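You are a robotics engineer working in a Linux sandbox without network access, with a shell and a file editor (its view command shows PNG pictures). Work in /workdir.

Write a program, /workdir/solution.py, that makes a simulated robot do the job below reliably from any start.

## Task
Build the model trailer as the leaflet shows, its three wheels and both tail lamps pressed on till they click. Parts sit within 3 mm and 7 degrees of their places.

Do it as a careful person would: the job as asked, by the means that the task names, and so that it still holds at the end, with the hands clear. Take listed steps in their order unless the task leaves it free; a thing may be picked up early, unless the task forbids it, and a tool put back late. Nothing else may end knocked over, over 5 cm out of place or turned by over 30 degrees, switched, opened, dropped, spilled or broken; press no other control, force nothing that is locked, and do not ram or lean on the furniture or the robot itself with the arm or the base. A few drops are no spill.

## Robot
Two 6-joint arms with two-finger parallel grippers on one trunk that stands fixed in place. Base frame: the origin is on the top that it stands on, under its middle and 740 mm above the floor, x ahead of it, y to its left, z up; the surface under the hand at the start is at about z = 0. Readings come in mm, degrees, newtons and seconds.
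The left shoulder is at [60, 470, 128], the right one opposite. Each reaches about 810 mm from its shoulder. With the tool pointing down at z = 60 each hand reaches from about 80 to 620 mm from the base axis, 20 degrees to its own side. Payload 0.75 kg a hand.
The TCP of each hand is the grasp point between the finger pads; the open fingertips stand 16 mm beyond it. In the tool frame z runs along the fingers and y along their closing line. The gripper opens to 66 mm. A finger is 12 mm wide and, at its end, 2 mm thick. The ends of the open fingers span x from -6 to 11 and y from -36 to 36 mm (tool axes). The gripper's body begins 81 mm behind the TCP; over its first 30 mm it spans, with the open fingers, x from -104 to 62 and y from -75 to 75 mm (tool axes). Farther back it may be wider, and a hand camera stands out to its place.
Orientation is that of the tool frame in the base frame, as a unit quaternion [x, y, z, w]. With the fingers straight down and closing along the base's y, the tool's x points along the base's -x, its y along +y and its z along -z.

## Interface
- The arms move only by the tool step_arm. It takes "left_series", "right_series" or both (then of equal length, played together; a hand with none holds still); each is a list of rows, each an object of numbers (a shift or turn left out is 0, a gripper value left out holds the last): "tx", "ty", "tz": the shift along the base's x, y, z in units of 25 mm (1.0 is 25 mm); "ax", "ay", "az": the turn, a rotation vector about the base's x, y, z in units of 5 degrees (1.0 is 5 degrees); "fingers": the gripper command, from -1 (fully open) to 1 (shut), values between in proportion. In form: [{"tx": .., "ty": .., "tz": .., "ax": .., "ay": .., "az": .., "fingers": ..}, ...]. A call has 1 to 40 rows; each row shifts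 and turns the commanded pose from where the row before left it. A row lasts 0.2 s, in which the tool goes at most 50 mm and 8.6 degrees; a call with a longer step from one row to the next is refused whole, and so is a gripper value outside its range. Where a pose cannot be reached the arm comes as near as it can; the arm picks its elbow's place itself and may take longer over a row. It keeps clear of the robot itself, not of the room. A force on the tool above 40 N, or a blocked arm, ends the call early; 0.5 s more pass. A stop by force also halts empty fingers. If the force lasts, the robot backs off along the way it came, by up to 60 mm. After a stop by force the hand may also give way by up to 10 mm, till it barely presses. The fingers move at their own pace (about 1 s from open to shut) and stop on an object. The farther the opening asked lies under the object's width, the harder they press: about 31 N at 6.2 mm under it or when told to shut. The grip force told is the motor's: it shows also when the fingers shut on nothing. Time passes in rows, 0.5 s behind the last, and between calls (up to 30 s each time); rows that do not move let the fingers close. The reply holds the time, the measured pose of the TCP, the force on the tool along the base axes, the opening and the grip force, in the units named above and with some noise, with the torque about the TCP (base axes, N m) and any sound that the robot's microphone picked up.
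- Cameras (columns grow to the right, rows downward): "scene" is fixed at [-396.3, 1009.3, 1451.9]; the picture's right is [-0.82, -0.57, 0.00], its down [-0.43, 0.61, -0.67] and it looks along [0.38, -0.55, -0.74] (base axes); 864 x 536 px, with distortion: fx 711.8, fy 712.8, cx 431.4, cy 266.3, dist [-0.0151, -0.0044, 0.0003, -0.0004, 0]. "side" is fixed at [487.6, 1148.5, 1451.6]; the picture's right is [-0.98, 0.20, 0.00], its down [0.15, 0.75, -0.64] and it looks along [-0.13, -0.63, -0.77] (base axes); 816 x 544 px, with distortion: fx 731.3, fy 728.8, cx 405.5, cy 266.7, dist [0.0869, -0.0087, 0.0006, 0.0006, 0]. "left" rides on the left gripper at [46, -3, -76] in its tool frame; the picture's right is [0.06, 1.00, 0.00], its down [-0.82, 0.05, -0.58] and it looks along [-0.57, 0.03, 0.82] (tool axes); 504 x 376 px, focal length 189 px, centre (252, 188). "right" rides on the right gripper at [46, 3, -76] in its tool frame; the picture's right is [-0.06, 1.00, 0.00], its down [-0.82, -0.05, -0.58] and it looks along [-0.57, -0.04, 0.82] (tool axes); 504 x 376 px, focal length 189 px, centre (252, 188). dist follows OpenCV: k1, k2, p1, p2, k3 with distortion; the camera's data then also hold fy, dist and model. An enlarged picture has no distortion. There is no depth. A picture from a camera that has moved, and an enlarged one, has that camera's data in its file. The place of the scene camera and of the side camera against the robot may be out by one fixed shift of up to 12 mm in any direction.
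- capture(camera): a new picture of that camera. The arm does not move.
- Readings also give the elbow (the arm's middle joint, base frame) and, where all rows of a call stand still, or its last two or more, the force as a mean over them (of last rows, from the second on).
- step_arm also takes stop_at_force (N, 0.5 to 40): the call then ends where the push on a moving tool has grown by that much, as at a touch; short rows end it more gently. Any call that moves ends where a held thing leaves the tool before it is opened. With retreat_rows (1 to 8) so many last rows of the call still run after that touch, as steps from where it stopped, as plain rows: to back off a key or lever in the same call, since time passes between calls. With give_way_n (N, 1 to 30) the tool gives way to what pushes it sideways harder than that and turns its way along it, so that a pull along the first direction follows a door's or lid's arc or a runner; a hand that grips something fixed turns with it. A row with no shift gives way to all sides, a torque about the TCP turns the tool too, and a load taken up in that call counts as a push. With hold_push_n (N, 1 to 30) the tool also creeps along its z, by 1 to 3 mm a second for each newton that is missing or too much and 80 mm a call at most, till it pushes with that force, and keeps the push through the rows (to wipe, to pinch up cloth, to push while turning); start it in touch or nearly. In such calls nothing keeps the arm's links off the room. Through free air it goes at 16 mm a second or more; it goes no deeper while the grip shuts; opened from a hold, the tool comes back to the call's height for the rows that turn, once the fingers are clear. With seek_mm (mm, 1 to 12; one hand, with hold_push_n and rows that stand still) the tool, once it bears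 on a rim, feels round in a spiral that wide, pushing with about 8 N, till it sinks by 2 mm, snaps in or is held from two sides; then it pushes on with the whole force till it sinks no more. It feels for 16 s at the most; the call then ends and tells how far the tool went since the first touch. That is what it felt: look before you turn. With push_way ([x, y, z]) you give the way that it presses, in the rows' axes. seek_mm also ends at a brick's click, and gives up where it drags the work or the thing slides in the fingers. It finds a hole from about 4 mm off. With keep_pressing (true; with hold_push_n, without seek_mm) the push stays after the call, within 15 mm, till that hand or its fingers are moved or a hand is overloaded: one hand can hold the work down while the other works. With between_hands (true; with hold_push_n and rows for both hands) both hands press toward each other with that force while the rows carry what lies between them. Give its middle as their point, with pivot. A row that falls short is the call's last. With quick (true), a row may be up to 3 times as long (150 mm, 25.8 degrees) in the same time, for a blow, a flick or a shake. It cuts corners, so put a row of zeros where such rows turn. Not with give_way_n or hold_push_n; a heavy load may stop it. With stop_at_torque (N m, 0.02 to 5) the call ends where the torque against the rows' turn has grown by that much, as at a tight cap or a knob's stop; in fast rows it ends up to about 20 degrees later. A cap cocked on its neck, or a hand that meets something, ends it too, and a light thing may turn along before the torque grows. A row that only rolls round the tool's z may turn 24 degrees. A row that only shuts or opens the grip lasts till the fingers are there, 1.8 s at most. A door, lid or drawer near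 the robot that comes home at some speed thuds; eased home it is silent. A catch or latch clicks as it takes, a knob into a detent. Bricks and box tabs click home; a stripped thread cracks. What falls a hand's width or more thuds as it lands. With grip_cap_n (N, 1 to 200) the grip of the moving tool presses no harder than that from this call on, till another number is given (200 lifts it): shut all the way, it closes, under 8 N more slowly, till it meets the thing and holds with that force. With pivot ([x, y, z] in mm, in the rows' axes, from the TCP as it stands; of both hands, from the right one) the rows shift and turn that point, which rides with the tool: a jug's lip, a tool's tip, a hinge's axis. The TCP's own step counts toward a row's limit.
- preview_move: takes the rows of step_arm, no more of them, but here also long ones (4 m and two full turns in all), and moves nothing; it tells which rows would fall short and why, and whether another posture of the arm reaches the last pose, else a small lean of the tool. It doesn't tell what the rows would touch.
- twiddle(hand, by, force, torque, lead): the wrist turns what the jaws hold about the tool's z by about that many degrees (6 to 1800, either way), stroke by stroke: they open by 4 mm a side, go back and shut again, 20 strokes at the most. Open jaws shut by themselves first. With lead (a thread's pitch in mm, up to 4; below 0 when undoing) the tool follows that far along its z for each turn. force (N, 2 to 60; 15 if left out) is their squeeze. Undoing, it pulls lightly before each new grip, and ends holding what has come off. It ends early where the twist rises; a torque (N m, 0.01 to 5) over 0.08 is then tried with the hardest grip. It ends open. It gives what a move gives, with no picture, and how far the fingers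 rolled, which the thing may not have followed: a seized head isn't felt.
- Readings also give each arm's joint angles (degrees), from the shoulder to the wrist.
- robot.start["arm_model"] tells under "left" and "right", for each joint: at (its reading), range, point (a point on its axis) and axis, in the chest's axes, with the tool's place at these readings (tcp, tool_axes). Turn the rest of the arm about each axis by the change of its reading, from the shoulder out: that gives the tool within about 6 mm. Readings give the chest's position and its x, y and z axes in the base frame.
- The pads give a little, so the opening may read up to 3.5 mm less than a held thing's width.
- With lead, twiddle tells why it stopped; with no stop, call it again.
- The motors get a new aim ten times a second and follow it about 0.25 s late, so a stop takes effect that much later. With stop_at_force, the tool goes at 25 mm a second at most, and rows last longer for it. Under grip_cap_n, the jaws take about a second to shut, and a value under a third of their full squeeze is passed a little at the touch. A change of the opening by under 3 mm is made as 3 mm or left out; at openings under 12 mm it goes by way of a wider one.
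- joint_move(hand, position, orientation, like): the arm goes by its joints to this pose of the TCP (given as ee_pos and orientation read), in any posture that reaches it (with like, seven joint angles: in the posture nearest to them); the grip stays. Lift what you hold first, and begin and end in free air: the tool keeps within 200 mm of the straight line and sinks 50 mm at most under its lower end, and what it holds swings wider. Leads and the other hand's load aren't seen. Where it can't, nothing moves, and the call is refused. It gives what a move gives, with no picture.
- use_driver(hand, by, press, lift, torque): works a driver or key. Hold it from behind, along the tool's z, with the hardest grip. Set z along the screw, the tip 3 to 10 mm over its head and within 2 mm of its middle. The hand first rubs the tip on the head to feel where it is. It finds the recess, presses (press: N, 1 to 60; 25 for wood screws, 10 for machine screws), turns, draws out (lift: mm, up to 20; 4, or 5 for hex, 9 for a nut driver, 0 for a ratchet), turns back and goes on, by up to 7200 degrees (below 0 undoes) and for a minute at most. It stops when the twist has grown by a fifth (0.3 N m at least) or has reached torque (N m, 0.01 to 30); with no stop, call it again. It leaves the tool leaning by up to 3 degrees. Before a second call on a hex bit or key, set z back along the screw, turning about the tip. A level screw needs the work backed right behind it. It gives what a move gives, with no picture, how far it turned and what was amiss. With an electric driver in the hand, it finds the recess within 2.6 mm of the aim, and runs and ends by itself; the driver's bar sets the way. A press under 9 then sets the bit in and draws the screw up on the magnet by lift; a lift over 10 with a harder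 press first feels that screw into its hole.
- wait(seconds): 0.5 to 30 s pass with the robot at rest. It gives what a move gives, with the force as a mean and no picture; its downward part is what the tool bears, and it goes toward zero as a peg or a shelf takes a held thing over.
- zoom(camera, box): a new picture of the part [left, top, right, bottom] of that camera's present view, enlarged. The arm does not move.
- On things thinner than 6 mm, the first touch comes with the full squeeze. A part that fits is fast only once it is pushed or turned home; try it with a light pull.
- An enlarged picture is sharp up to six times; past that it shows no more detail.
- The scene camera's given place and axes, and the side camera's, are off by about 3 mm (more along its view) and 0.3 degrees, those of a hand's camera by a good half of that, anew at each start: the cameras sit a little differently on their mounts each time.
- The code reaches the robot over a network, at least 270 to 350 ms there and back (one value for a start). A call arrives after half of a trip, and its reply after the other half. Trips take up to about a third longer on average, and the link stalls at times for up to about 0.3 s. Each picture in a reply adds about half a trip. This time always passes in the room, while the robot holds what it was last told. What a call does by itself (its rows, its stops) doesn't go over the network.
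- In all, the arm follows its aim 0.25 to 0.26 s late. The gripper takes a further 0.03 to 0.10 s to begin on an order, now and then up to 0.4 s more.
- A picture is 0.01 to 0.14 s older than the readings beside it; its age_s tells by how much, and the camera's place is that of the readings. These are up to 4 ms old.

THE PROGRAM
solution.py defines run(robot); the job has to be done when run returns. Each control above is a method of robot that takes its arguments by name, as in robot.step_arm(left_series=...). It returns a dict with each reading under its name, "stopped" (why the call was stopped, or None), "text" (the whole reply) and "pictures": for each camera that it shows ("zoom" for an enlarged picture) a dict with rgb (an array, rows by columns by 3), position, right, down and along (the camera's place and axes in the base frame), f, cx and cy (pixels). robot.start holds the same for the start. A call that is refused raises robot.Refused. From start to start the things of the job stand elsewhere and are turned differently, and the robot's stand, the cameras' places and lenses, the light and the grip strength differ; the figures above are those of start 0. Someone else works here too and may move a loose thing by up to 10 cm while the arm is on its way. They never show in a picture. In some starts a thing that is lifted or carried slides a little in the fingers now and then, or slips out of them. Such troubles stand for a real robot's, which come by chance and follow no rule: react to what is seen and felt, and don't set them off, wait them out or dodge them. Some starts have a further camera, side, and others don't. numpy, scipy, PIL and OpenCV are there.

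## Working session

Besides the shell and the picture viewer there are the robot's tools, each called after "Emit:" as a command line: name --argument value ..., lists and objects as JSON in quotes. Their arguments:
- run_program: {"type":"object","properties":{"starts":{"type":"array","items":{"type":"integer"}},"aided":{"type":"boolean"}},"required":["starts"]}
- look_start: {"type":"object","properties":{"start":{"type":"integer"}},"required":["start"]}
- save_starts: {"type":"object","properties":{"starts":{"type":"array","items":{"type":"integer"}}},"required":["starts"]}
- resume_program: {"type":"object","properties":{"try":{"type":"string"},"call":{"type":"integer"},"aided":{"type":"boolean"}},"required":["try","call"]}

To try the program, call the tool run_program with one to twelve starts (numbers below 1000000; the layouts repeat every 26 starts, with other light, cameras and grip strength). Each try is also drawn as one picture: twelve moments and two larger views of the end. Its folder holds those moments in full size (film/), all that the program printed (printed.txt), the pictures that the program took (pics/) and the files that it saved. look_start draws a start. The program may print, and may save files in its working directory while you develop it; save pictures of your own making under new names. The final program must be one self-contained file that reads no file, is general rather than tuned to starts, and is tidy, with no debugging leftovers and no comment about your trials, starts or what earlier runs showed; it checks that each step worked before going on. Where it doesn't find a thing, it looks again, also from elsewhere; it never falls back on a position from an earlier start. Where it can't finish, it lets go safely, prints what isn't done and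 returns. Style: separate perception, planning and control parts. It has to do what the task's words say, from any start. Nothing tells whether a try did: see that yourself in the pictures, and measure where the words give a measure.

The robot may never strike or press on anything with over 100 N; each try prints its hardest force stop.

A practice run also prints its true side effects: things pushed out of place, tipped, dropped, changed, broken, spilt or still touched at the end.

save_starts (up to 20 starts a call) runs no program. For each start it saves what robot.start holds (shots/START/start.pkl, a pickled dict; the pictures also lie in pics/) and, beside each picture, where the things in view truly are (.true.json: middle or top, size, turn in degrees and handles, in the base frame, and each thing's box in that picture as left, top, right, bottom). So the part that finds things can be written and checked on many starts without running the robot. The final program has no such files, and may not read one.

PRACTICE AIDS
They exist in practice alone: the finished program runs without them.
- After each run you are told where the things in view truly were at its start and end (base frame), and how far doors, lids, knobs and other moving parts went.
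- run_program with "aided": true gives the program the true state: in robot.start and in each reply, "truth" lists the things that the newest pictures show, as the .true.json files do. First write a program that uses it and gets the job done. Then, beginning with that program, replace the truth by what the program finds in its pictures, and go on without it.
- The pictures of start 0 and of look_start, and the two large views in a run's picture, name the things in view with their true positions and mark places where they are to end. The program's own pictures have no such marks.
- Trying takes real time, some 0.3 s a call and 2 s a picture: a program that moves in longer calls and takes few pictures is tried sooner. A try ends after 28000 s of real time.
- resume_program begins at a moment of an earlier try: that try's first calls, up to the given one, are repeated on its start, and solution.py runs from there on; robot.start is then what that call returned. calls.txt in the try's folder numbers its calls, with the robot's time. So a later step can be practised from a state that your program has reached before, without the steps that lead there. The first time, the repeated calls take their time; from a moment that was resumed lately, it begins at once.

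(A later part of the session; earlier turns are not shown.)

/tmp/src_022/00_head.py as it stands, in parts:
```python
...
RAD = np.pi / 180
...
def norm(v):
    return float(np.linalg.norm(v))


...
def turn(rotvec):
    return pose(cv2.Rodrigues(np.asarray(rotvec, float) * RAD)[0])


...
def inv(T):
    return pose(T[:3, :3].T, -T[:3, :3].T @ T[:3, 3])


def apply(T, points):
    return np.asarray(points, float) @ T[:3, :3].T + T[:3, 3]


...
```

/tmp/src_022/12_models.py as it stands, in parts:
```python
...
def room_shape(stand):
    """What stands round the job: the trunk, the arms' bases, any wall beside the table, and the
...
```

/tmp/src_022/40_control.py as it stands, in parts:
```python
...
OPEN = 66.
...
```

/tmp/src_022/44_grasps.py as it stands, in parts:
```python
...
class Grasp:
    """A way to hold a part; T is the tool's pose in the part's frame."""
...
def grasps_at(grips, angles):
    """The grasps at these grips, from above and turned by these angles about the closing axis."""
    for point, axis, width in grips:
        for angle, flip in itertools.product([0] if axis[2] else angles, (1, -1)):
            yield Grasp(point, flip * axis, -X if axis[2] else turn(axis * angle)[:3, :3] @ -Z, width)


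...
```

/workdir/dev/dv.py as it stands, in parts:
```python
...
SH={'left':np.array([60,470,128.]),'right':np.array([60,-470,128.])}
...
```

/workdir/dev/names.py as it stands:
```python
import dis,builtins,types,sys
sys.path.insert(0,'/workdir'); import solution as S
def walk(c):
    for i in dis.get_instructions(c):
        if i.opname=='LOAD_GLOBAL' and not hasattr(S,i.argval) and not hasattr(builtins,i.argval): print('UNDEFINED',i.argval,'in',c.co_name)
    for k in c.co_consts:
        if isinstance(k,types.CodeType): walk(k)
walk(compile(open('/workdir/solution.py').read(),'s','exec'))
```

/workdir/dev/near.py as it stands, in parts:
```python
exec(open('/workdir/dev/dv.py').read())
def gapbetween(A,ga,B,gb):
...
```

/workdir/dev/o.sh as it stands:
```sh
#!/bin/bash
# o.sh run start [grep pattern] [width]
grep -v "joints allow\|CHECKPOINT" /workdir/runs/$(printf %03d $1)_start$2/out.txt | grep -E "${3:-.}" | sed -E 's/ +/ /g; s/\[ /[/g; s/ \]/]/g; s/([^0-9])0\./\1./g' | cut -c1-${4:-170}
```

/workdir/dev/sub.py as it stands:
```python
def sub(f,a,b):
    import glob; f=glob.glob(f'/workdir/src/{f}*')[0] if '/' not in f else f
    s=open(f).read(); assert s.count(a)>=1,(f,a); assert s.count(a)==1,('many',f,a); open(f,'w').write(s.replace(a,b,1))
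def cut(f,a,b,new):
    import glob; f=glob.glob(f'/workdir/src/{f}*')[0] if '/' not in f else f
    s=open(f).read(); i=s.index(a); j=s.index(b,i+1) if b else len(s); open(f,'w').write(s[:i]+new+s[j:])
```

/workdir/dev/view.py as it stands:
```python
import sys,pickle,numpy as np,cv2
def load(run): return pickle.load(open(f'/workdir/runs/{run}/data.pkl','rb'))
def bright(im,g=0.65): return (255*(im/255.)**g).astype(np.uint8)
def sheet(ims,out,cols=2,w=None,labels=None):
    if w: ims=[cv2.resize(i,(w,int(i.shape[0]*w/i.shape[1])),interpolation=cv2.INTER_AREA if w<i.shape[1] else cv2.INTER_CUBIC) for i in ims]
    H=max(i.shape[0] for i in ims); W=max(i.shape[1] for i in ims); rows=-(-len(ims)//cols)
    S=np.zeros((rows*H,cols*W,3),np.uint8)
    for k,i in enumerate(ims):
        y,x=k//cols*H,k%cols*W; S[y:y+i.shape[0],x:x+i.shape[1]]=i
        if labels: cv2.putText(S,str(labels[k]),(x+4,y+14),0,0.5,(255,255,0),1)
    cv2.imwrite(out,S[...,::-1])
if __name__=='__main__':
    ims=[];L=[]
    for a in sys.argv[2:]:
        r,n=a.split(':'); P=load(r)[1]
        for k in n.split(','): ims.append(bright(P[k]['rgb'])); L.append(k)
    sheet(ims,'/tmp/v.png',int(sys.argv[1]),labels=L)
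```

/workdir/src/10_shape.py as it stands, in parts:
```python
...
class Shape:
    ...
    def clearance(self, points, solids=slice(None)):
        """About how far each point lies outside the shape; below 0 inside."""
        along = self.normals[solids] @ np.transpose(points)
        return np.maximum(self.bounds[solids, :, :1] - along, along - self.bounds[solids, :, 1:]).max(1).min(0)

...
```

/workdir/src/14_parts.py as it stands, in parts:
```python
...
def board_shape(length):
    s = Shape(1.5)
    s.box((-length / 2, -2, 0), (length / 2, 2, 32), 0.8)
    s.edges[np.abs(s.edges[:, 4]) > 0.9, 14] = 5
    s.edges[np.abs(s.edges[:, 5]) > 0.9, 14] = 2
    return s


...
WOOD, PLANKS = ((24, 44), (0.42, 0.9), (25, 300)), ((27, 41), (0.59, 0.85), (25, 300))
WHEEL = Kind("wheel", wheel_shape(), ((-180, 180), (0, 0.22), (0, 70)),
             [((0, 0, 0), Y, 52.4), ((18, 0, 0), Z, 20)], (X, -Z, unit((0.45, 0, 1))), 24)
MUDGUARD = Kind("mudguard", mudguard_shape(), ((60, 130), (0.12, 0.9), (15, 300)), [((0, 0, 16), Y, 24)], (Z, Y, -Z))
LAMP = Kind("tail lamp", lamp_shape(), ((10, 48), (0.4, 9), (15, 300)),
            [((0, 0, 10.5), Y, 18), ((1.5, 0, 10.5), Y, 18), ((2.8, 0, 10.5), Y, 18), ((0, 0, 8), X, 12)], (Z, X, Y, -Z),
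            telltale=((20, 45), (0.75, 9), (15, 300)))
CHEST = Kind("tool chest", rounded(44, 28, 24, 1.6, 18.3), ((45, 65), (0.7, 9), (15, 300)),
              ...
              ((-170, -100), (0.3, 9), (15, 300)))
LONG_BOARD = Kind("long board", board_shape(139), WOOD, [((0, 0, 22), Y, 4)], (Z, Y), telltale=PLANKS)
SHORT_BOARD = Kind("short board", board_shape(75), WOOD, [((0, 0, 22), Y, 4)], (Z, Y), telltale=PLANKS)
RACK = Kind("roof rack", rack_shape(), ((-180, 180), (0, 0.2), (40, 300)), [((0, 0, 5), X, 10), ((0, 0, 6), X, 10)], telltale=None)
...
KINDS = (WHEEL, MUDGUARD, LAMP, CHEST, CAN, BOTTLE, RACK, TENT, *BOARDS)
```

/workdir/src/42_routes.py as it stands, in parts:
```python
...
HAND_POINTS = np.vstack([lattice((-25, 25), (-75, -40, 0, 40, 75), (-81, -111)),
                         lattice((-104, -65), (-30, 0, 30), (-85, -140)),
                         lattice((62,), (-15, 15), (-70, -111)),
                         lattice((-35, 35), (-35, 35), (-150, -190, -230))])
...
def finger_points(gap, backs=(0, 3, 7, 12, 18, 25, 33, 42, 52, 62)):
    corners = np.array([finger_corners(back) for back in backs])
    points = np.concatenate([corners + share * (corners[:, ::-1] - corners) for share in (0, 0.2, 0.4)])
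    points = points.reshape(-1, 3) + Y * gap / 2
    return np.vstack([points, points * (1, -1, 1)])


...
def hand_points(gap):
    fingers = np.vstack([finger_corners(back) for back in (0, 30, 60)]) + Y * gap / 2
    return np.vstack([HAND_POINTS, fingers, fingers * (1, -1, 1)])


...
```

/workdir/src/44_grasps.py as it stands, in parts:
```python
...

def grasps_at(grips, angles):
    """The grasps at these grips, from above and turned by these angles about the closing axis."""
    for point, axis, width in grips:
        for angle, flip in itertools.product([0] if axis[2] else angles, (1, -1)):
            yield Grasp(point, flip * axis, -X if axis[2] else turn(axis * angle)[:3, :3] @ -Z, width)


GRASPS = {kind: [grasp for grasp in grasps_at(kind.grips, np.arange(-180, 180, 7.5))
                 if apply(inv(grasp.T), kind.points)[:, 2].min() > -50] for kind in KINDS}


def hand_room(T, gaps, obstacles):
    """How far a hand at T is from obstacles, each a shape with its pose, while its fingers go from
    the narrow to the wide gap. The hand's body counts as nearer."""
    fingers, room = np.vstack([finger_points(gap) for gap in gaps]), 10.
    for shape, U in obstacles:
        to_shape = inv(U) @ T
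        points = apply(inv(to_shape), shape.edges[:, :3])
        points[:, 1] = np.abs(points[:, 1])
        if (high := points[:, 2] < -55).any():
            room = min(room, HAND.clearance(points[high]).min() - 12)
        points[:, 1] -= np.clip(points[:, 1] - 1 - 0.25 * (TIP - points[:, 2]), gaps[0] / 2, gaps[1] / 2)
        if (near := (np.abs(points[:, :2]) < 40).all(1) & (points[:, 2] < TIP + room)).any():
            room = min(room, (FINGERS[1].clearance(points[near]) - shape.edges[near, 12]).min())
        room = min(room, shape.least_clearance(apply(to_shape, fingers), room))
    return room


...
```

View /tmp/v.png

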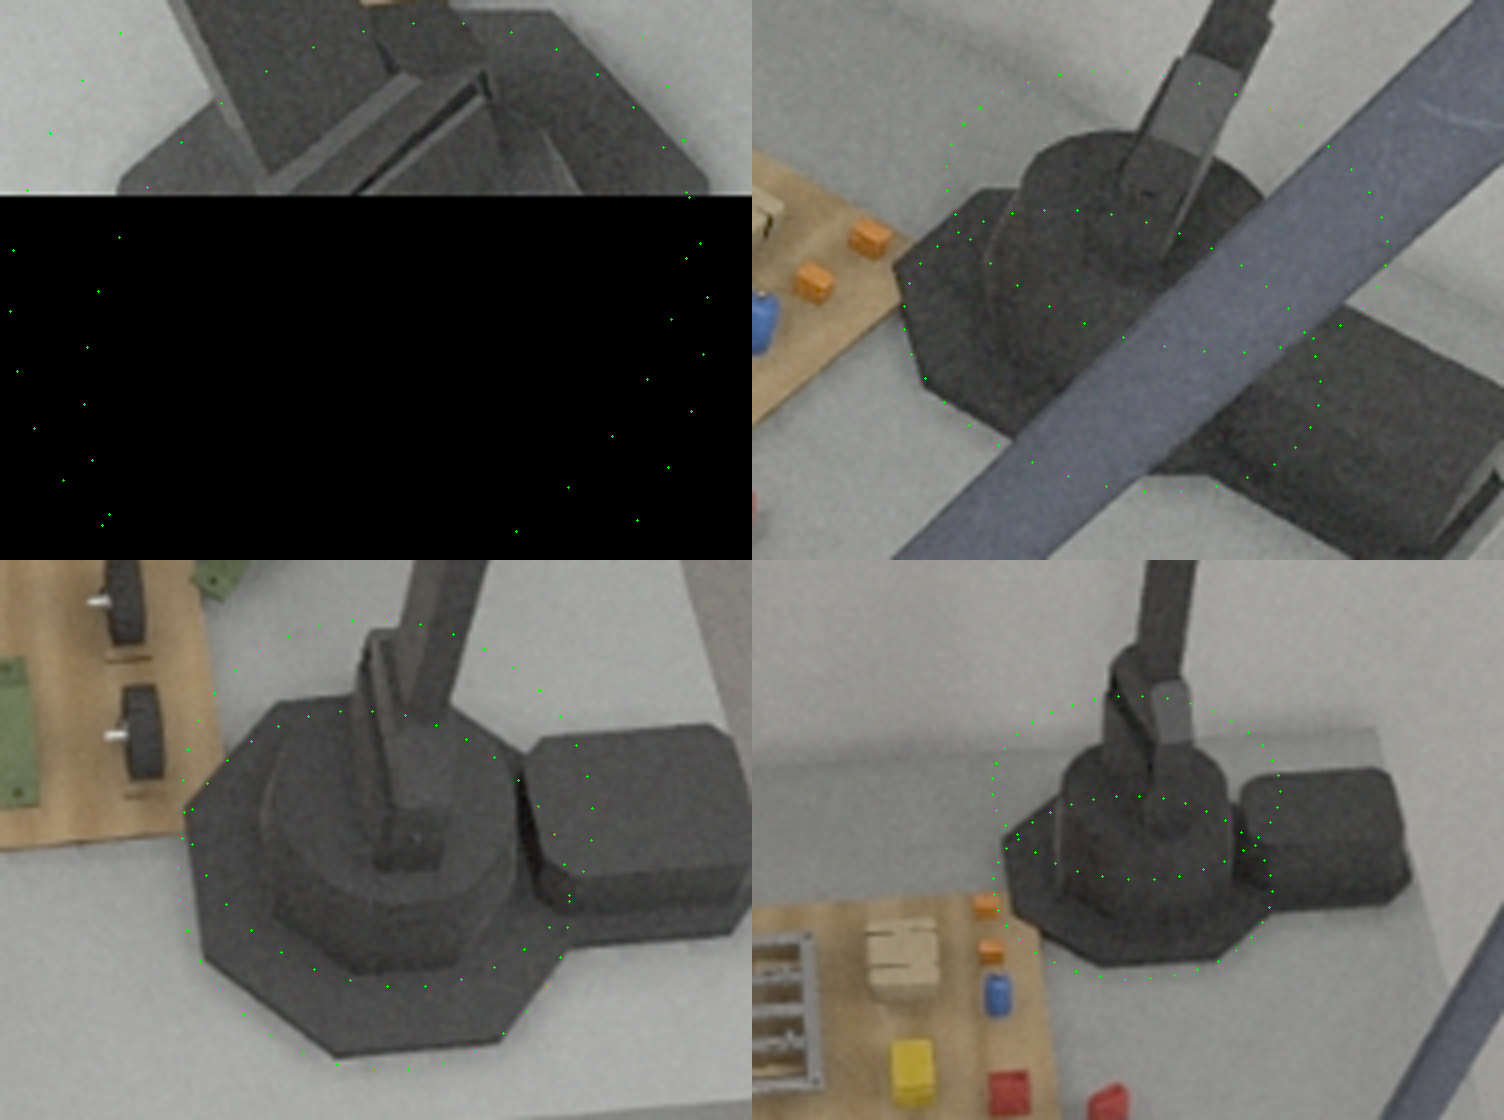

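```bash
cd /workdir; head -c 1500 runs/020_start3/out.txt; ls runs/020_start3; dev/o.sh 19 14 "plan tail|TROUBLE|TEXT stop" | head
```

```text
calls.txt
film
film.png
log.pkl
pics
prev.pkl
printed.txt
solution.py
#136 296s TROUBLE the wheel is not where it was seen
#367 623s === plan tail lamp left tail lamp right 31.66 18 [.26 . -.97] [76. 43. 57. 15. 83. 76.]
#539 800s TROUBLE the left tail lamp would not go in
#710 969s TROUBLE the left tail lamp would not go in
#1038 1540s TROUBLE the chassis was not seen
#1066 1590s TROUBLE the spare wheel did not click
#1287 1843s TROUBLE the left side board would not go in
#1408 1994s TROUBLE the left side board would not go in
#1577 2231s TROUBLE the chassis was not seen
#1632 2310s TROUBLE the chassis was not seenhead: cannot open 'runs/020_start3/out.txt' for reading: No such file or directory
```

```bash
cd /workdir; tail -25 runs/020_start3/solution.py; head -c 2500 runs/020_start3/printed.txt
```

```text
    b,s=_U(open(f'/workdir/runs/{run}/cp/{n}.pkl','rb')).load(); _S.update(s); return b
_NAMES={'wheel':'trailer wheel','mudguard':'trailer mudguard','tool chest':'model tool chest','jerry can':'jerry can','gas bottle':'model gas bottle','long board':'long side board','short board':'short end board','roof rack':'roof rack','tent case':'roof tent case'}
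def run(robot):
    rng=np.random.default_rng(int(_os.getcwd().split('start')[-1].split('_')[0])); rig=Rig(robot); out=[]
    def rows(A,Bs):
        R=[]
        for B in Bs:
            s=difference(A,B)/np.repeat([25,5],3); R.append(dict(zip(("tx","ty","tz","ax","ay","az"),s.tolist()))); A=B
        return R
    def orient(maxs): return rot_z(rng.uniform(0,360))@rot_y(rng.uniform(0,maxs))@DOWN@rot_z(rng.uniform(0,360))
    def test(arm,T,tag,away):
        q=joints_for(arm.shoulder,T)
        if leeway(arm.shoulder,q)<0 or norm(apply(T,-LINKS[5][:3,3])-arm.shoulder)>594: return 0
        r=robot.preview_move(**{arm.name+'_series':rows(chain(arm.shoulder,arm.aim)[0],[shift(*away)@T,T])})
        out.append((tag,arm.name,T,chain(arm.other.shoulder,arm.other.q)[0],r['text'])); return 1
    t0=_time.time(); n=0; arm=rig.right
    while n<500:
        a=rng.uniform(-25,100); d=apply(rot_z(a),X); n+=test(arm,shift(*(d*rng.uniform(100,210)+(60,-470,rng.uniform(10,130))))@orient(45),'base',d*90)
    n=0
    while n<500:
        n+=test(arm,shift(rng.uniform(80,190),rng.uniform(-130,70),rng.uniform(20,160))@orient(35),'trunk',(90,-60,0))
    n=0; watch(rig.left,np.array([225,22,60.]))
    while n<400:
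        n+=test(arm,shift(rng.uniform(150,350),rng.uniform(-20,130),rng.uniform(60,220))@orient(45),'other',(0,-130,0))
    _pickle.dump(out,open('prev.pkl','wb')); print(_time.time()-t0)
530.3478119373322
```

```bash
cd /workdir; cat > /tmp/t17.py <<'E'
exec(open('/workdir/dev/dv.py').read())
out=[o for o in pickle.load(open('runs/020_start3/prev.pkl','rb')) if o[0]=='base']
import collections
print(collections.Counter(re.sub(r'-?[\d.]+','N',o[4])[:150] for o in out).most_common(5))
room=room_shape(500); R=[]
for _,h,T,_,t in out:
    p=apply(T,hand_points(OPEN)); c=room.clearance(p); k=c.argmin(); d=p[k]-SH[h]
    R.append((c.min(),'itself' in t or 'own' in t,norm(d[:2]),np.arctan2(d[1],d[0])/RAD,p[k,2],t))
for r in sorted(R):
    if -26<r[0]<6 or r[1] and r[0]>0: print('%.0f %s r%.0f a%.0f z%.0f'%(r[0],'X' if r[1] else '.',*r[2:5]),end=' | ')
print([r[5] for r in sorted(R) if r[1]][-1])
E
python /tmp/t17.py
```

```text
[('every row is in reach', 298), ("right hand would fall short: row N (row N: the arm would meet the robot's body; short by N mm and N degrees; no clear posture reaches the last pose fr", 140), ('right hand would fall short: row N, N (row N: joint N at its end (N is at the shoulder); short by N mm and N degrees; another posture of the arm reach', 36), ('right hand would fall short: row N, N (row N: joint N at its end (N is at the shoulder); short by N mm and N degrees; no clear posture reaches the las', 22), ("right hand would fall short: row N, N (row N: the arm would meet the robot's body; short by N mm and N degrees; no clear posture reaches the last pose", 3)]
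-26 . r81 a76 z44 | -26 . r36 a56 z138 | -25 . r246 a-47 z204 | -24 . r80 a95 z44 | -24 . r76 a49 z70 | -24 . r83 a61 z64 | -24 . r37 a44 z102 | -24 . r84 a-29 z60 | -24 . r40 a24 z103 | -23 . r85 a28 z63 | -23 . r82 a-7 z62 | -23 . r87 a23 z71 | -23 . r225 a-52 z168 | -23 . r76 a79 z71 | -23 . r243 a-47 z119 | -22 . r82 a4 z46 | -22 . r82 a91 z54 | -22 . r70 a-7 z72 | -22 . r83 a80 z68 | -22 . r83 a83 z40 | -22 . r76 a57 z72 | -22 . r88 a68 z72 | -22 . r83 a-2 z68 | -22 . r86 a-29 z49 | -21 . r41 a-29 z142 | -21 . r82 a-3 z73 | -20 . r82 a-20 z74 | -20 . r42 a-30 z142 | -20 . r87 a76 z66 | -19 . r87 a13 z61 | -19 . r89 a106 z57 | -19 . r88 a104 z61 | -19 . r44 a62 z117 | -18 . r35 a-34 z152 | -18 . r250 a-44 z272 | -18 . r87 a3 z57 | -18 . r90 a75 z59 | -18 . r288 a-37 z188 | -17 . r182 a-72 z167 | -17 . r88 a38 z70 | -17 . r247 a-44 z223 | -17 . r78 a41 z77 | -17 . r44 a-10 z132 | -17 . r74 a-11 z77 | -16 . r93 a26 z76 | -16 . r86 a26 z78 | -16 . r83 a35 z78 | -15 . r90 a54 z76 | -15 . r95 a24 z74 | -15 . r39 a-42 z155 | -15 . r90 a98 z47 | -15 . r95 a110 z74 | -15 . r223 a-49 z274 | -15 . r89 a-11 z79 | -14 . r90 a-4 z56 | -14 . r93 a-14 z77 | -14 . r90 a44 z79 | -14 . r90 a46 z80 | -13 . r48 a-12 z143 | -13 . r98 a113 z79 | -13 . r98 a22 z71 | -13 . r47 a45 z120 | -13 . r98 a115 z71 | -12 . r96 a16 z81 | -12 . r97 a-26 z57 | -12 . r94 a24 z82 | -12 . r85 a-51 z82 | -12 . r95 a76 z58 | -12 . r92 a89 z71 | -12 . r49 a93 z121 | -12 . r99 a-24 z73 | -12 . r52 a-21 z141 | -11 . r98 a25 z34 | -11 . r48 a20 z159 | -11 . r92 a-28 z83 | -11 . r94 a-0 z62 | -10 . r45 a123 z160 | -10 . r100 a21 z84 | -10 . r96 a53 z82 | -10 . r93 a-8 z84 | -10 . r101 a66 z80 | -9 . r78 a6 z85 | -9 . r96 a36 z55 | -9 . r89 a57 z85 | -9 . r91 a46 z85 | -9 . r100 a72 z74 | -9 . r100 a28 z62 | -8 .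 r97 a9 z42 | -8 . r370 a-26 z223 | -8 . r66 a51 z86 | -8 . r92 a73 z86 | -8 . r97 a-3 z82 | -7 . r263 a-38 z286 | -7 . r98 a-7 z65 | -7 . r80 a28 z87 | -7 . r102 a63 z86 | -7 . r54 a91 z144 | -7 . r104 a24 z83 | -7 . r252 a-40 z235 | -6 . r101 a28 z88 | -6 . r104 a20 z42 | -6 . r267 a-37 z227 | -6 . r99 a54 z87 | -6 . r98 a-1 z69 | -6 . r95 a12 z88 | -6 . r57 a-22 z164 | -5 . r103 a-28 z75 | -5 . r244 a-41 z122 | -5 . r105 a70 z59 | -5 . r87 a104 z89 | -4 . r103 a-13 z73 | -4 . r105 a115 z90 | -4 . r87 a27 z90 | -4 . r57 a1 z148 | -4 . r105 a28 z19 | -4 . r243 a-41 z207 | -3 . r264 a-37 z231 | -3 . r107 a-24 z91 | -3 . r102 a5 z69 | -3 . r29 a45 z167 | -3 . r102 a90 z69 | -3 . r60 a16 z158 | -3 . r100 a14 z91 | -2 . r107 a25 z92 | -2 . r110 a23 z85 | -2 . r109 a25 z76 | -2 . r285 a-34 z248 | -2 . r107 a17 z91 | -2 . r75 a15 z92 | -2 . r103 a95 z86 | -2 . r102 a42 z89 | -2 . r97 a81 z92 | -1 . r110 a69 z90 | -1 . r101 a12 z93 | -1 . r244 a-40 z260 | -1 . r106 a32 z63 | -1 . r109 a116 z49 | -1 . r101 a36 z93 | -1 . r189 a-56 z254 | -0 . r89 a48 z94 | 0 . r101 a74 z94 | 0 . r107 a77 z70 | 0 . r105 a88 z89 | 1 . r108 a27 z95 | 1 . r63 a14 z156 | 1 . r106 a52 z64 | 1 . r106 a4 z92 | 1 . r106 a84 z35 | 1 . r94 a46 z95 | 1 . r106 a-36 z95 | 2 . r92 a78 z96 | 2 . r64 a16 z171 | 2 . r87 a5 z96 | 2 . r66 a65 z133 | 2 . r213 a-46 z189 | 2 . r114 a21 z41 | 2 . r114 a22 z91 | 3 . r115 a22 z62 | 3 . r114 a69 z72 | 4 . r110 a102 z72 | 4 . r109 a99 z98 | 4 . r110 a10 z71 | 4 . r70 a23 z110 | 4 . r105 a48 z98 | 5 . r177 a-58 z192 | 5 . r110 a82 z70 | 5 . r67 a11 z174 | 5 . r66 a42 z166 | 5 . r114 a17 z92 | 5 . r116 a24 z99 | 5 . r112 a12 z89 | 5 . r84 a35 z99 | 5 . r105 a9 z99 | 5 . r198 a-49 z181 | 5 . r112 a-33 z86 | 6 . r113 a13 z93 | 6 . r273 a-33 z164 | Traceback (most recent call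 last):
  File "/tmp/t17.py", line 11, in <module>
    print([r[5] for r in sorted(R) if r[1]][-1])
          ~~~~~~~~~~~~~~~~~~~~~~~~~~~~~~~~~^^^^
IndexError: list index out of range
```

```bash
cd /workdir; cat > /tmp/t17.py <<'E'
exec(open('/workdir/dev/dv.py').read())
out=[o for o in pickle.load(open('runs/020_start3/prev.pkl','rb')) if o[0]=='base' and 'joint' not in o[4]]
R=[]
for _,h,T,_,t in out:
    p=apply(T,np.vstack([HAND_POINTS,finger_points(OPEN)])); p=p[p[:,2]<88]
    if not len(p): continue
    d=(p-SH[h])[:,:2]; k=np.linalg.norm(d,axis=1).argmin()
    R.append((norm(d[k]),'body' in t,np.arctan2(d[k,1],d[k,0])/RAD,p[k,2]))
print(' '.join('r%.0f%s(a%.0f z%.0f)'%(r[0],'X' if r[1] else '.',*r[2:]) for r in sorted(R) if 94<r[0]<110 or r[1] and r[0]>110 or r[0]<94 and not r[1]))
E
python /tmp/t17.py
```

```text
r94X(a16 z85) r94X(a13 z63) r94X(a26 z87) r95X(a54 z84) r95X(a73 z77) r95X(a36 z56) r96X(a119 z81) r96X(a2 z48) r97X(a-3 z82) r97X(a31 z72) r97X(a4 z62) r97X(a22 z73) r97X(a-1 z71) r97X(a6 z85) r98X(a-18 z85) r98X(a-7 z67) r98X(a113 z79) r99X(a27 z64) r99X(a54 z87) r99X(a-18 z83) r99X(a114 z84) r99.(a72 z76) r100X(a20 z84) r101X(a90 z71) r101X(a4 z71) r101X(a66 z88) r101X(a15 z87) r102X(a63 z88) r102X(a28 z82) r102X(a-28 z79) r103X(a95 z86) r103X(a30 z87) r103X(a29 z85) r103X(a39 z61) r104X(a14 z83) r105X(a56 z66) r105X(a35 z85) r105X(a31 z65) r105X(a-21 z65) r105X(a-28 z84) r105.(a70 z59) r106X(a-13 z53) r106X(a-3 z88) r106.(a84 z35) r107.(a82 z70) r107.(a-7 z88) r108.(a114 z88) r108X(a3 z82) r108X(a81 z59) r108X(a11 z75) r108X(a89 z88) r108.(a23 z87) r109.(a85 z81) r109X(a18 z83) r109.(a102 z74) r110.(a-15 z64) r110X(a-19 z86) r112X(a-34 z87) r113X(a2 z57) r113X(a-23 z87) r115X(a23 z64) r117X(a8 z48) r117X(a39 z49) r124X(a-20 z77) r143X(a90 z66)
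```

```bash
cd /workdir; cat > /tmp/e.py <<'E'
exec(open('/workdir/dev/sub.py').read())
# grips
sub('14','[((0, 0, 16), Y, 24)], (Z, Y, -Z))','''
                [((0, 0, 16), Y, 24), ((38, 0, 2), Y, 24), ((39, 6, 2), Z, 4), ((39, -6, 2), Z, 4)], (Z, Y, -Z))''')
sub('14','(15, 300)), \n','(15, 300)),\n')
sub('14','((0, 0, 8), X, 12)], (Z, X, Y, -Z),\n            telltale','((0, 0, 8), X, 12), ((0, 4, 9), X, 12)],\n            (Z, X, Y, -Z), telltale')
sub('14','LONG_BOARD = Kind','BOARD_GRIPS = [((0, 0, 22), Y, 4), ((30, 3.8, 16), Z, 32), ((-30, 3.8, 16), Z, 32)]\nLONG_BOARD = Kind')
sub('14','board_shape(139), WOOD, [((0, 0, 22), Y, 4)],','board_shape(139), WOOD, BOARD_GRIPS,')
sub('14','board_shape(75), WOOD, [((0, 0, 22), Y, 4)],','board_shape(75), WOOD, BOARD_GRIPS,')
cut('44','def grasps_at','def hand_room','''def grasps_at(grips, angles):
    """The grasps at these grips, turned by these angles about the closing axis."""
    for (point, axis, width), angle, flip in itertools.product(grips, angles, (1, -1)):
        yield Grasp(point, flip * axis, turn(axis * angle)[:3, :3] @ (-X if axis[2] else -Z), width)


def is_handy(kind, grasp):
    """Whether the part stays out of the palm and, if it is round, the fingers point at its axis."""
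    aside = abs(np.cross(grasp.point, grasp.T[:3, 2])[2])
    return apply(inv(grasp.T), kind.points)[:, 2].min() > -50 and not (kind.round and aside > 1)


GRASPS = {kind: [grasp for grasp in grasps_at(kind.grips, np.arange(-180, 180, 7.5)) if is_handy(kind, grasp)] for kind in KINDS}


''')
E
python /tmp/e.py; python - <<'E'
exec(open('/workdir/dev/dv.py').read())
print({k.name:len(GRASPS[k]) for k in KINDS}); print([(g.point,g.T[:3,2]) for g in GRASPS[WHEEL] if g.width==20])
E
sed -n 1,111p src/00_head.py | grep -n "def \|^[A-Z]"
```

```text
{'wheel': 100, 'mudguard': 306, 'tail lamp': 480, 'tool chest': 192, 'jerry can': 288, 'gas bottle': 96, 'roof rack': 192, 'tent case': 96, 'long board': 184, 'short board': 256}
[(array([18.,  0.,  0.]), array([1., 0., 0.])), (array([18.,  0.,  0.]), array([1., 0., 0.])), (array([18.,  0.,  0.]), array([-1.,  0.,  0.])), (array([18.,  0.,  0.]), array([-1.,  0.,  0.]))]
3:The file has five parts: geometry, the shapes of the things, perception, control
23:RAD = np.pi / 180
24:X, Y, Z = np.eye(3)
27:def unit(v):
32:def norm(v):
36:def wrap(angle, period=360):
40:def pose(rotation=None, position=(0, 0, 0)):
48:def shift(x=0., y=0., z=0.):
52:def turn(rotvec):
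56:def rot_x(angle):
60:def rot_y(angle):
64:def rot_z(angle):
68:def inv(T):
72:def apply(T, points):
76:def yaw_of(T):
80:def angle_between(a, b):
84:def nudged(T, step):
89:def difference(A, B):
95:def aligning(a, b):
103:def lattice(*ticks):
107:def level(T, z=0.):
```

```bash
cd /workdir; ls; wc -l src/*; cat dev/mk.sh; cat /tmp/x.py; df -h /workdir | tail -1
```

```text
dev
pics
runs
shots
solution.py
src
start0
   111 src/00_head.py
    51 src/05_kin.py
   165 src/10_shape.py
    93 src/12_models.py
   156 src/14_parts.py
   296 src/20_vision.py
    73 src/25_calib.py
   168 src/28_detect.py
   216 src/30_eyes.py
   165 src/40_control.py
   108 src/42_routes.py
   316 src/44_grasps.py
   409 src/50_handling.py
   138 src/60_job.py
  2465 total
#!/bin/bash
# usage: mk.sh [experiment file]  -> solution.py with dev hooks
cd /workdir; { echo "import os; os.environ['OMP_NUM_THREADS']=os.environ['OPENBLAS_NUM_THREADS']='1'"; cat src/*.py dev/hooks.py $1; } > solution.py; python dev/names.py
PATIENCE=4
_do=do_step
def do_step(scene,seats):
    if seats is LEAFLET[0]: trace('missing',{k.name:n for k,n in missing_parts(scene).items() if n}); checkpoint(scene,'surveyed')
    try: _do(scene,seats); ok=True
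    except Trouble:
        ok=False; stand_clear(scene); _S['bad']=_S.get('bad',0)+1
    trace('DONE',seats[0].name,ok,'wall',round(_time.time()-_S['t0']),'cpu',round(_time.process_time()),'pics',_S['pic'],'MB',__import__('resource').getrusage(0).ru_maxrss//1024); checkpoint(scene,seats[0].name)
    if _S.get('bad',0)>=2: raise Trouble('two steps failed')
_run=run
def run(robot):
    try: _run(robot)
    except Exception: trace(_tb.format_exc())
/dev/vda        252G   11G   71G  14% /
```

```bash
cd /workdir; cat src/44_grasps.py
```

```text
# =============================================================================
# Planning: where the parts go and how to hold them
# =============================================================================

PINCH = np.array([3., 0., 11.])


class Seat:
    """A part's place in the chassis frame; it slides there along its own -z, over this depth.
    A part that clicks stands out less than its click once it has."""

    def __init__(self, name, kind, T, depth, click=None):
        self.name, self.kind, self.T, self.depth, self.click = name, kind, T, depth, click
        self.sideways = abs(T[2, 2]) < 0.5
        self.short = 3. if self.sideways else 0.

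    def target(self, chassis):
        """Where a hand lets go of the part."""
        return chassis @ self.T @ shift(z=self.short)

    def nearest(self, T):
        """The seated pose that a part at T comes to with the least turn."""
        return self.kind.nearest(self.T, T)

    def offset(self, T):
        """How far a part at T is shifted and turned off its seat, in the seat's axes."""
        return (difference(self.nearest(T), T).reshape(2, 3) @ self.T[:3, :3]).ravel()

    def has_entered(self, T):
        """Whether all of the leading end of a part at T is past the mouth."""
        sunk = self.depth - (apply(T, self.kind.nose) - apply(self.nearest(T), self.kind.nose)) @ self.T[:3, 2]
        return sunk.mean() > min(3.1, 0.55 * self.depth) and sunk.min() > 1.8 and norm(self.offset(T)[:2]) < 3

    def holds(self, T, out=0.):
        """Whether a part at T sits well within what the task allows, or only so much farther out."""
        off = self.offset(T)
        return np.hypot(norm(off[:2]), max(0, off[2] - out)) < 2.2 and norm(off[3:]) < 5.5 + out


SIDES = (("left", -1), ("right", 1))
LEAFLET = [
    [Seat(f"{n} wheel", WHEEL, AXLE @ rot_x(-90 * s) @ shift(z=64), 11, 0.9) for n, s in SIDES],
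    [Seat(f"{n} mudguard", MUDGUARD, shift(8, 64 * s, 45), 10) for n, s in SIDES],
    [Seat(f"{n} tail lamp", LAMP, shift(89, 36 * s, DECK - 0.5), 8.5, 0.45) for n, s in SIDES],
    [Seat("tool chest", CHEST, shift(z=DECK), 6)],
    [*(Seat(f"{n} jerry can", CAN, shift(-99, 30.5 * s, DECK), 10) for n, s in SIDES),
     Seat("gas bottle", BOTTLE, shift(-99, 0, DECK), 10)],
    [Seat("spare wheel", WHEEL, shift(-144, 0, 57), 11, 0.9)],
    [Seat(f"{n} side board", LONG_BOARD, shift(0, 43 * s, DECK), 32) for n, s in SIDES],
    [Seat(f"{n} end board", SHORT_BOARD, shift(75 * s, 0, DECK) @ rot_z(90), 32) for n, s in (("front", -1), ("rear", 1))],
    [Seat("roof rack", RACK, shift(z=79), 12)],
    [Seat("tent case", TENT, shift(z=87), 5)],
]
SEATS = [seat for step in LEAFLET for seat in step]


def missing_parts(scene):
    """How many parts of each kind are neither on the trailer nor known to be somewhere."""
    known = [thing.kind for thing in [*scene.loose, *scene.mounted] + [arm.held for arm in scene.arms if arm.held]]
    return {kind: max(0, sum(seat.kind is kind for seat in SEATS) - known.count(kind)) for kind in KINDS}


class Grasp:
    """A way to hold a part; T is the tool's pose in the part's frame."""

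    def __init__(self, point, closing, approach, width):
        self.point, self.width = np.array(point, float), width
        self.T = pose(np.array([np.cross(closing, approach), closing, approach]).T, point) @ shift(*-PINCH)

    def centred(self, H):
        """A part's pose in the tool frame after the fingers have shut on it."""
        point = apply(H, self.point)
        return shift(*point * (1, 0, 1)) @ aligning(H[:3, :3] @ self.T[:3, 1], Y) @ shift(*-point) @ H

    def slid(self, H):
        """The grasp after the part has slid to this pose in the tool frame."""
        return Grasp(apply(inv(H), PINCH), H[1, :3], H[2, :3], self.width)


def grasps_at(grips, angles):
    """The grasps at these grips, turned by these angles about the closing axis."""
    for (point, axis, width), angle, flip in itertools.product(grips, angles, (1, -1)):
        yield Grasp(point, flip * axis, turn(axis * angle)[:3, :3] @ (-X if axis[2] else -Z), width)


def is_handy(kind, grasp):
    """Whether the part stays out of the palm and, if it is round, the fingers point at its axis."""
    aside = abs(np.cross(grasp.point, grasp.T[:3, 2])[2])
    return apply(inv(grasp.T), kind.points)[:, 2].min() > -50 and not (kind.round and aside > 1)


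GRASPS = {kind: [grasp for grasp in grasps_at(kind.grips, np.arange(-180, 180, 7.5)) if is_handy(kind, grasp)] for kind in KINDS}


def hand_room(T, gaps, obstacles):
    """How far a hand at T is from obstacles, each a shape with its pose, while its fingers go from
    the narrow to the wide gap. The hand's body counts as nearer."""
    fingers, room = np.vstack([finger_points(gap) for gap in gaps]), 10.
    for shape, U in obstacles:
        to_shape = inv(U) @ T
        points = apply(inv(to_shape), shape.edges[:, :3])
        points[:, 1] = np.abs(points[:, 1])
        if (high := points[:, 2] < -55).any():
            room = min(room, HAND.clearance(points[high]).min() - 12)
        points[:, 1] -= np.clip(points[:, 1] - 1 - 0.25 * (TIP - points[:, 2]), gaps[0] / 2, gaps[1] / 2)
        if (near := (np.abs(points[:, :2]) < 40).all(1) & (points[:, 2] < TIP + room)).any():
            room = min(room, (FINGERS[1].clearance(points[near]) - shape.edges[near, 12]).min())
        room = min(room, shape.least_clearance(apply(to_shape, fingers), room))
    return room


def ease(arm, T, gaps, obstacles, floor, ways):
    """How well a hand can stand at T, draw back, and move off by each of these shifts; below 0 it cannot."""
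    slant = np.arccos(np.clip(-T[2, 2], -1, 1)) / RAD
    if slant > 65 or norm(apply(T, -LINKS[5][:3, 3]) - arm.shoulder) > 620:
        return -100.
    poses = [T, T @ shift(z=-40)] + [shift(*way) @ T for way in ways]
    checks = (lambda: 4 * (apply(T, finger_points(gaps[1]))[:, 2].min() - floor),
              lambda: apply(T, HAND_POINTS)[:, 2].min() - floor - 15,
              lambda: min(leeway(arm.shoulder, arm.joints(U)) for U in poses) / 2,
              lambda: arm.rig.room.least_clearance(np.vstack([apply(U, hand_points(OPEN)) for U in poses]), 25) / 2 - 3,
              lambda: hand_room(T, gaps, obstacles))
    margin = FAR
    for check in checks:
        margin = min(margin, check())
        if margin <= 0:
            return margin
    q = arm.joints(T)
    strain = (slant / 30) ** 2 + (max(0, 60 - q[2]) / 18) ** 2 + (q[5] / 130) ** 2
    return 12 + min(margin, 3) + 0.1 * min(margin, 8) - strain


def pick_opening(grasp):
    return min(OPEN, grasp.width + 9)


def drop_opening(grasp):
    return grasp.width + 4


class Plan:
    """Which arm takes which part with which grasp, and the poses of the part before and after;
    each is the one among the part's symmetries that suits the grasp."""

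    def __init__(self, score, part, arm, grasp, source, target):
        self.score, self.part, self.arm, self.grasp, self.source, self.target = score, part, arm, grasp, source, target


def best_way(arm, kind, grasp, place, *terms):
    """The ease of a grasp on a part at a place, and the pose among its symmetries that gives it."""
    return max(((ease(arm, place @ S @ grasp.T, *terms), place @ S) for S in kind.symmetries), key=lambda way: way[0])


def way_to_pick(scene, arm, part, grasp):
    floor = min(part.points[:, 2].min(), LEVELS[1])
    return best_way(arm, part.kind, grasp, part.T, (grasp.width, pick_opening(grasp)), scene.obstacles(part.middle, part), floor, [30 * Z])


def way_to_put(scene, arm, part, grasp, target, depth=0):
    """The ease of sliding a part over this depth to a target, and the part's best pose there."""
    out = target[:3, 2] * (depth + 8) if depth else 10 * Z
    obstacles = scene.obstacles(target[:3, 3], part)
    score, T = best_way(arm, part.kind, grasp, target, (grasp.width - 1, drop_opening(grasp)), obstacles, 0, [out, out + 20 * Z])
    if score > 3 and part.kind is LAMP:
        eye, foot = apply(inv(scene.chassis) @ T, [apply(grasp.T, arm.calibration.mount[:3, 3]), 2 * Z])
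        score -= 3 * scene.trailer.hides(eye, foot[None], slack=12)[0]
    return score, T


def way_to_seat(scene, arm, seat):
    """The pose at which an arm can leave its part in a seat, as it holds it now; None if it cannot."""
    score, target = way_to_put(scene, arm, arm.held, arm.held.grasp, seat.target(scene.chassis), seat.depth)
    trace("hold", score)
    return target if score > -0.7 else None


def side_view(scene, arm, part, grasp):
    """A pose off the way to a grasp, from which the hand sees the part at another angle."""
    gaps, obstacles = (pick_opening(grasp), OPEN), scene.obstacles(part.middle, part)
    poses = [shift(z=z) @ part.T @ grasp.T @ shift(0, y, -40) for z in (20, 45) for y in (35, -35)]
    best = max(poses, key=lambda T: ease(arm, T, gaps, obstacles, 0, []) - T[2, 3] / 50)
    return best if ease(arm, best, gaps, obstacles, 0, []) > 0 else part.T @ grasp.T @ shift(z=-50)


def all_ways(way, scene, part, *terms):
    """What the function way tells for each arm and grasp that will do."""
    ways = {(arm, grasp): way(scene, arm, part, grasp, *terms) for arm in scene.arms for grasp in GRASPS[part.kind]}
    return {hold: way for hold, way in ways.items() if way[0] > 0}


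def best_of(plans):
    return max(filter(None, plans), key=lambda plan: plan.score, default=None)


def joined(part, picks, puts):
    """The best plan that picks and puts a part with one arm and one grasp, if there is any."""
    return best_of(Plan(picks[hold][0] + 1.5 * puts[hold][0], part, *hold, picks[hold][1], puts[hold][1])
                   for hold in picks if hold in puts)


def free_spot(scene, arm, part):
    """The place on the bare table where this arm has most room to set a part down."""
    taken = [TABLE_CELLS[scene.bareness < 0], [(FAR, 0, 0)]] + [p.points for p in scene.loose if p is not part]
    cells = lattice(range(130, 431, 10), range(-220, 221, 10), (0,))
    room = np.min([cdist(cells[:, :2], np.vstack(taken)[:, :2]).min(1), scene.rig.room.clearance(cells + 5 * Z) - 30,
                   HULL.clearance(apply(inv(scene.chassis), cells)) - 15], 0)
    stretch = np.linalg.norm((cells - arm.shoulder)[:, :2], axis=1)
    return cells[np.argmax(np.minimum(room, part.kind.radius + 40) - 0.05 * np.abs(stretch - 360) - np.maximum(stretch - 520, 0))]


def resting_poses(scene, arm, part):
    spot = free_spot(scene, arm, part)
    return [shift(*spot) @ rot_z(yaw) @ shift(*-apply(rest, part.kind.middle)[:2]) @ rest
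            for rest in part.kind.rests for yaw in range(0, 180 if abs(rest[2, 2]) > 0.95 else 360, 30)]


def ways_to_rest(scene, part):
    return [all_ways(way_to_put, scene, part, T) for arm in scene.arms for T in resting_poses(scene, arm, part)]


def plan_relay(scene, part, picks, puts):
    """The first of the fewest moves over the table that lead from these ways to pick to these ways to put."""
    def best_onward(ways):
        plans = [(plan.score + score, plan) for score, onward in stations if (plan := joined(part, ways, onward))]
        return max(plans, key=lambda p: p[0], default=(0, None))

    stations, rests = [(0, puts)], ways_to_rest(scene, part)
    for _ in range(3):
        stations = [(score, ways) for ways in rests if (score := best_onward(ways)[0])]
        if plan := best_onward(picks)[1]:
            return plan
    return None


def plan_clearing(scene, part):
    """The plan that sets a part where there is room, the same way up."""
    picks = all_ways(way_to_pick, scene, part)
    spots = [T for arm in scene.arms for T in resting_poses(scene, arm, part) if abs(T[2, 2] - part.T[2, 2]) < 0.4]
    return best_of(joined(part, picks, all_ways(way_to_put, scene, part, T)) for T in spots[::2])


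def lies_on(scene, part, seat):
    return seat.kind.shape.clearance(apply(inv(seat.target(scene.chassis)), np.vstack([part.points, part.middle]))).min() < 1


def plan_move(scene, seats):
    """The plan that takes a loose part to one of these seats, with that seat. Failing that, it sets
    a part on the table, to be gripped anew or to be out of the way."""
    picks, puts = {}, {}
    for seat in sorted(seats, key=lambda s: not any(lies_on(scene, part, s) for part in scene.loose)):
        parts = [part for part in scene.loose if part.kind is seat.kind]
        parts = [part for part in parts if lies_on(scene, part, seat)] or parts
        picks.update({part: all_ways(way_to_pick, scene, part) for part in parts if part not in picks})
        puts[seat] = all_ways(way_to_put, scene, parts[-1], seat.target(scene.chassis), seat.depth)
        plan = best_of(joined(part, picks[part], puts[seat]) for part in parts)
        if plan:
            return plan, seat
    for seat, part in itertools.product(seats, picks):
        plan = part.kind is seat.kind and picks[part] and puts[seat] and plan_relay(scene, part, picks[part], puts[seat])
        if plan:
            return plan, None
    hemmed = [part.middle for part in picks] if any(puts.values()) else [seats[0].target(scene.chassis)[:3, 3]]
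    for part in sorted(scene.loose, key=lambda p: cdist(p.points, hemmed).min()):
        plan = part not in picks and cdist(part.points, hemmed).min() < 60 and plan_clearing(scene, part)
        if plan:
            return plan, None
    raise Trouble(f"no grasp takes the {seats[0].name} to its place")


# =============================================================================
# Planning: bringing the chassis to where both arms reach all of it
# =============================================================================

HULL = Shape()
for corner, opposite in (((-114, -48), (96, 48)), ((-38, -76), (54, 76)), ((-210, -10), (-114, 10))):
    HULL.block((*corner, -FAR), (*opposite, FAR))
HULL_CORNERS = np.array([(-210, 0, 45), (96, 48, 45), (96, -48, 45), (96, 0, 45), (-114, 48, 45), (-114, -48, 45)])
CHASSIS_GRIPS = [((0, 0, 52.7), X, 51), ((0, 0, 52.7), Y, 35)]


def work_pose(stand):
    """Where the chassis is to stand, between the trunk and the leaflet's stand."""
    return shift(np.clip(stand - 197, 230, 245), 22) @ rot_z(180)


def chassis_paths(scene, goal):
    """Ways for the chassis, best first, each with its room among the loose parts: to a pivot, round it, and to the goal."""
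    start, points = scene.chassis, np.vstack([(FAR, 0, 0)] + [p.points[::3] for p in scene.loose if abs(p.middle[1]) < 300])
    first, last = (apply(T, CHASSIS_MIDDLE)[:2] for T in (start, goal))
    yaw, swing = yaw_of(start), wrap(yaw_of(goal) - yaw_of(start))
    keys = [[(*first, 0), (*last, swing)]]
    for pivot, angle in itertools.product(grid(60, 20)[:, :2] + (285, 0), (swing, swing - 360 * np.sign(swing))):
        keys.append([(*first, 0), (*pivot, 0), (*pivot, angle), (*last, angle)])
    paths = []
    for key in map(np.array, keys):
        legs = [np.linspace(a, b, int((np.abs(b - a) / (12, 12, 5)).max()) + 2)[1:] for a, b in zip(key, key[1:])]
        poses = [shift(x, y) @ rot_z(yaw + angle) @ shift(*-CHASSIS_MIDDLE[:2]) for x, y, angle in np.vstack(legs)]
        room = min(HULL.clearance(apply(inv(T), points)).min() for T in poses)
        walls = min(scene.rig.room.clearance(apply(T, HULL_CORNERS)).min() for T in poses)
        paths.append((0.1 * len(poses) - np.clip(room, 0, 20) - 3 * min(walls, 15), room, poses))
    return [path[1:] for path in sorted(paths, key=lambda path: path[0])]


def plan_chassis_move(scene, goal):
    """The arm, the grasp and the poses that bring the chassis as far toward the goal as one grip can."""
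    options = []
    for rank, (room, poses) in enumerate(chassis_paths(scene, goal)[:6]):
        lifted = [shift(z=10 if room > 5 else LOOSE_TOP + 8) @ T for T in [scene.chassis] + poses]
        for arm, grasp in itertools.product(scene.arms, grasps_at(CHASSIS_GRIPS, (-15, 0, 15))):
            score = ease(arm, scene.chassis @ grasp.T, (grasp.width + 4, pick_opening(grasp)), [(scene.trailer, shift(z=-3) @ scene.chassis)], 0, [45 * Z])
            count = len(list(itertools.takewhile(lambda T: leeway(arm.shoulder, arm.joints(T @ grasp.T)) > 1, lifted)))
            if score > 0 and count > 1:
                options.append((40 * count / len(lifted) + score + grasp.width / 8 - rank, arm, grasp, lifted[:count]))
    return max(options, key=lambda option: option[0])[1:] if options else None
```

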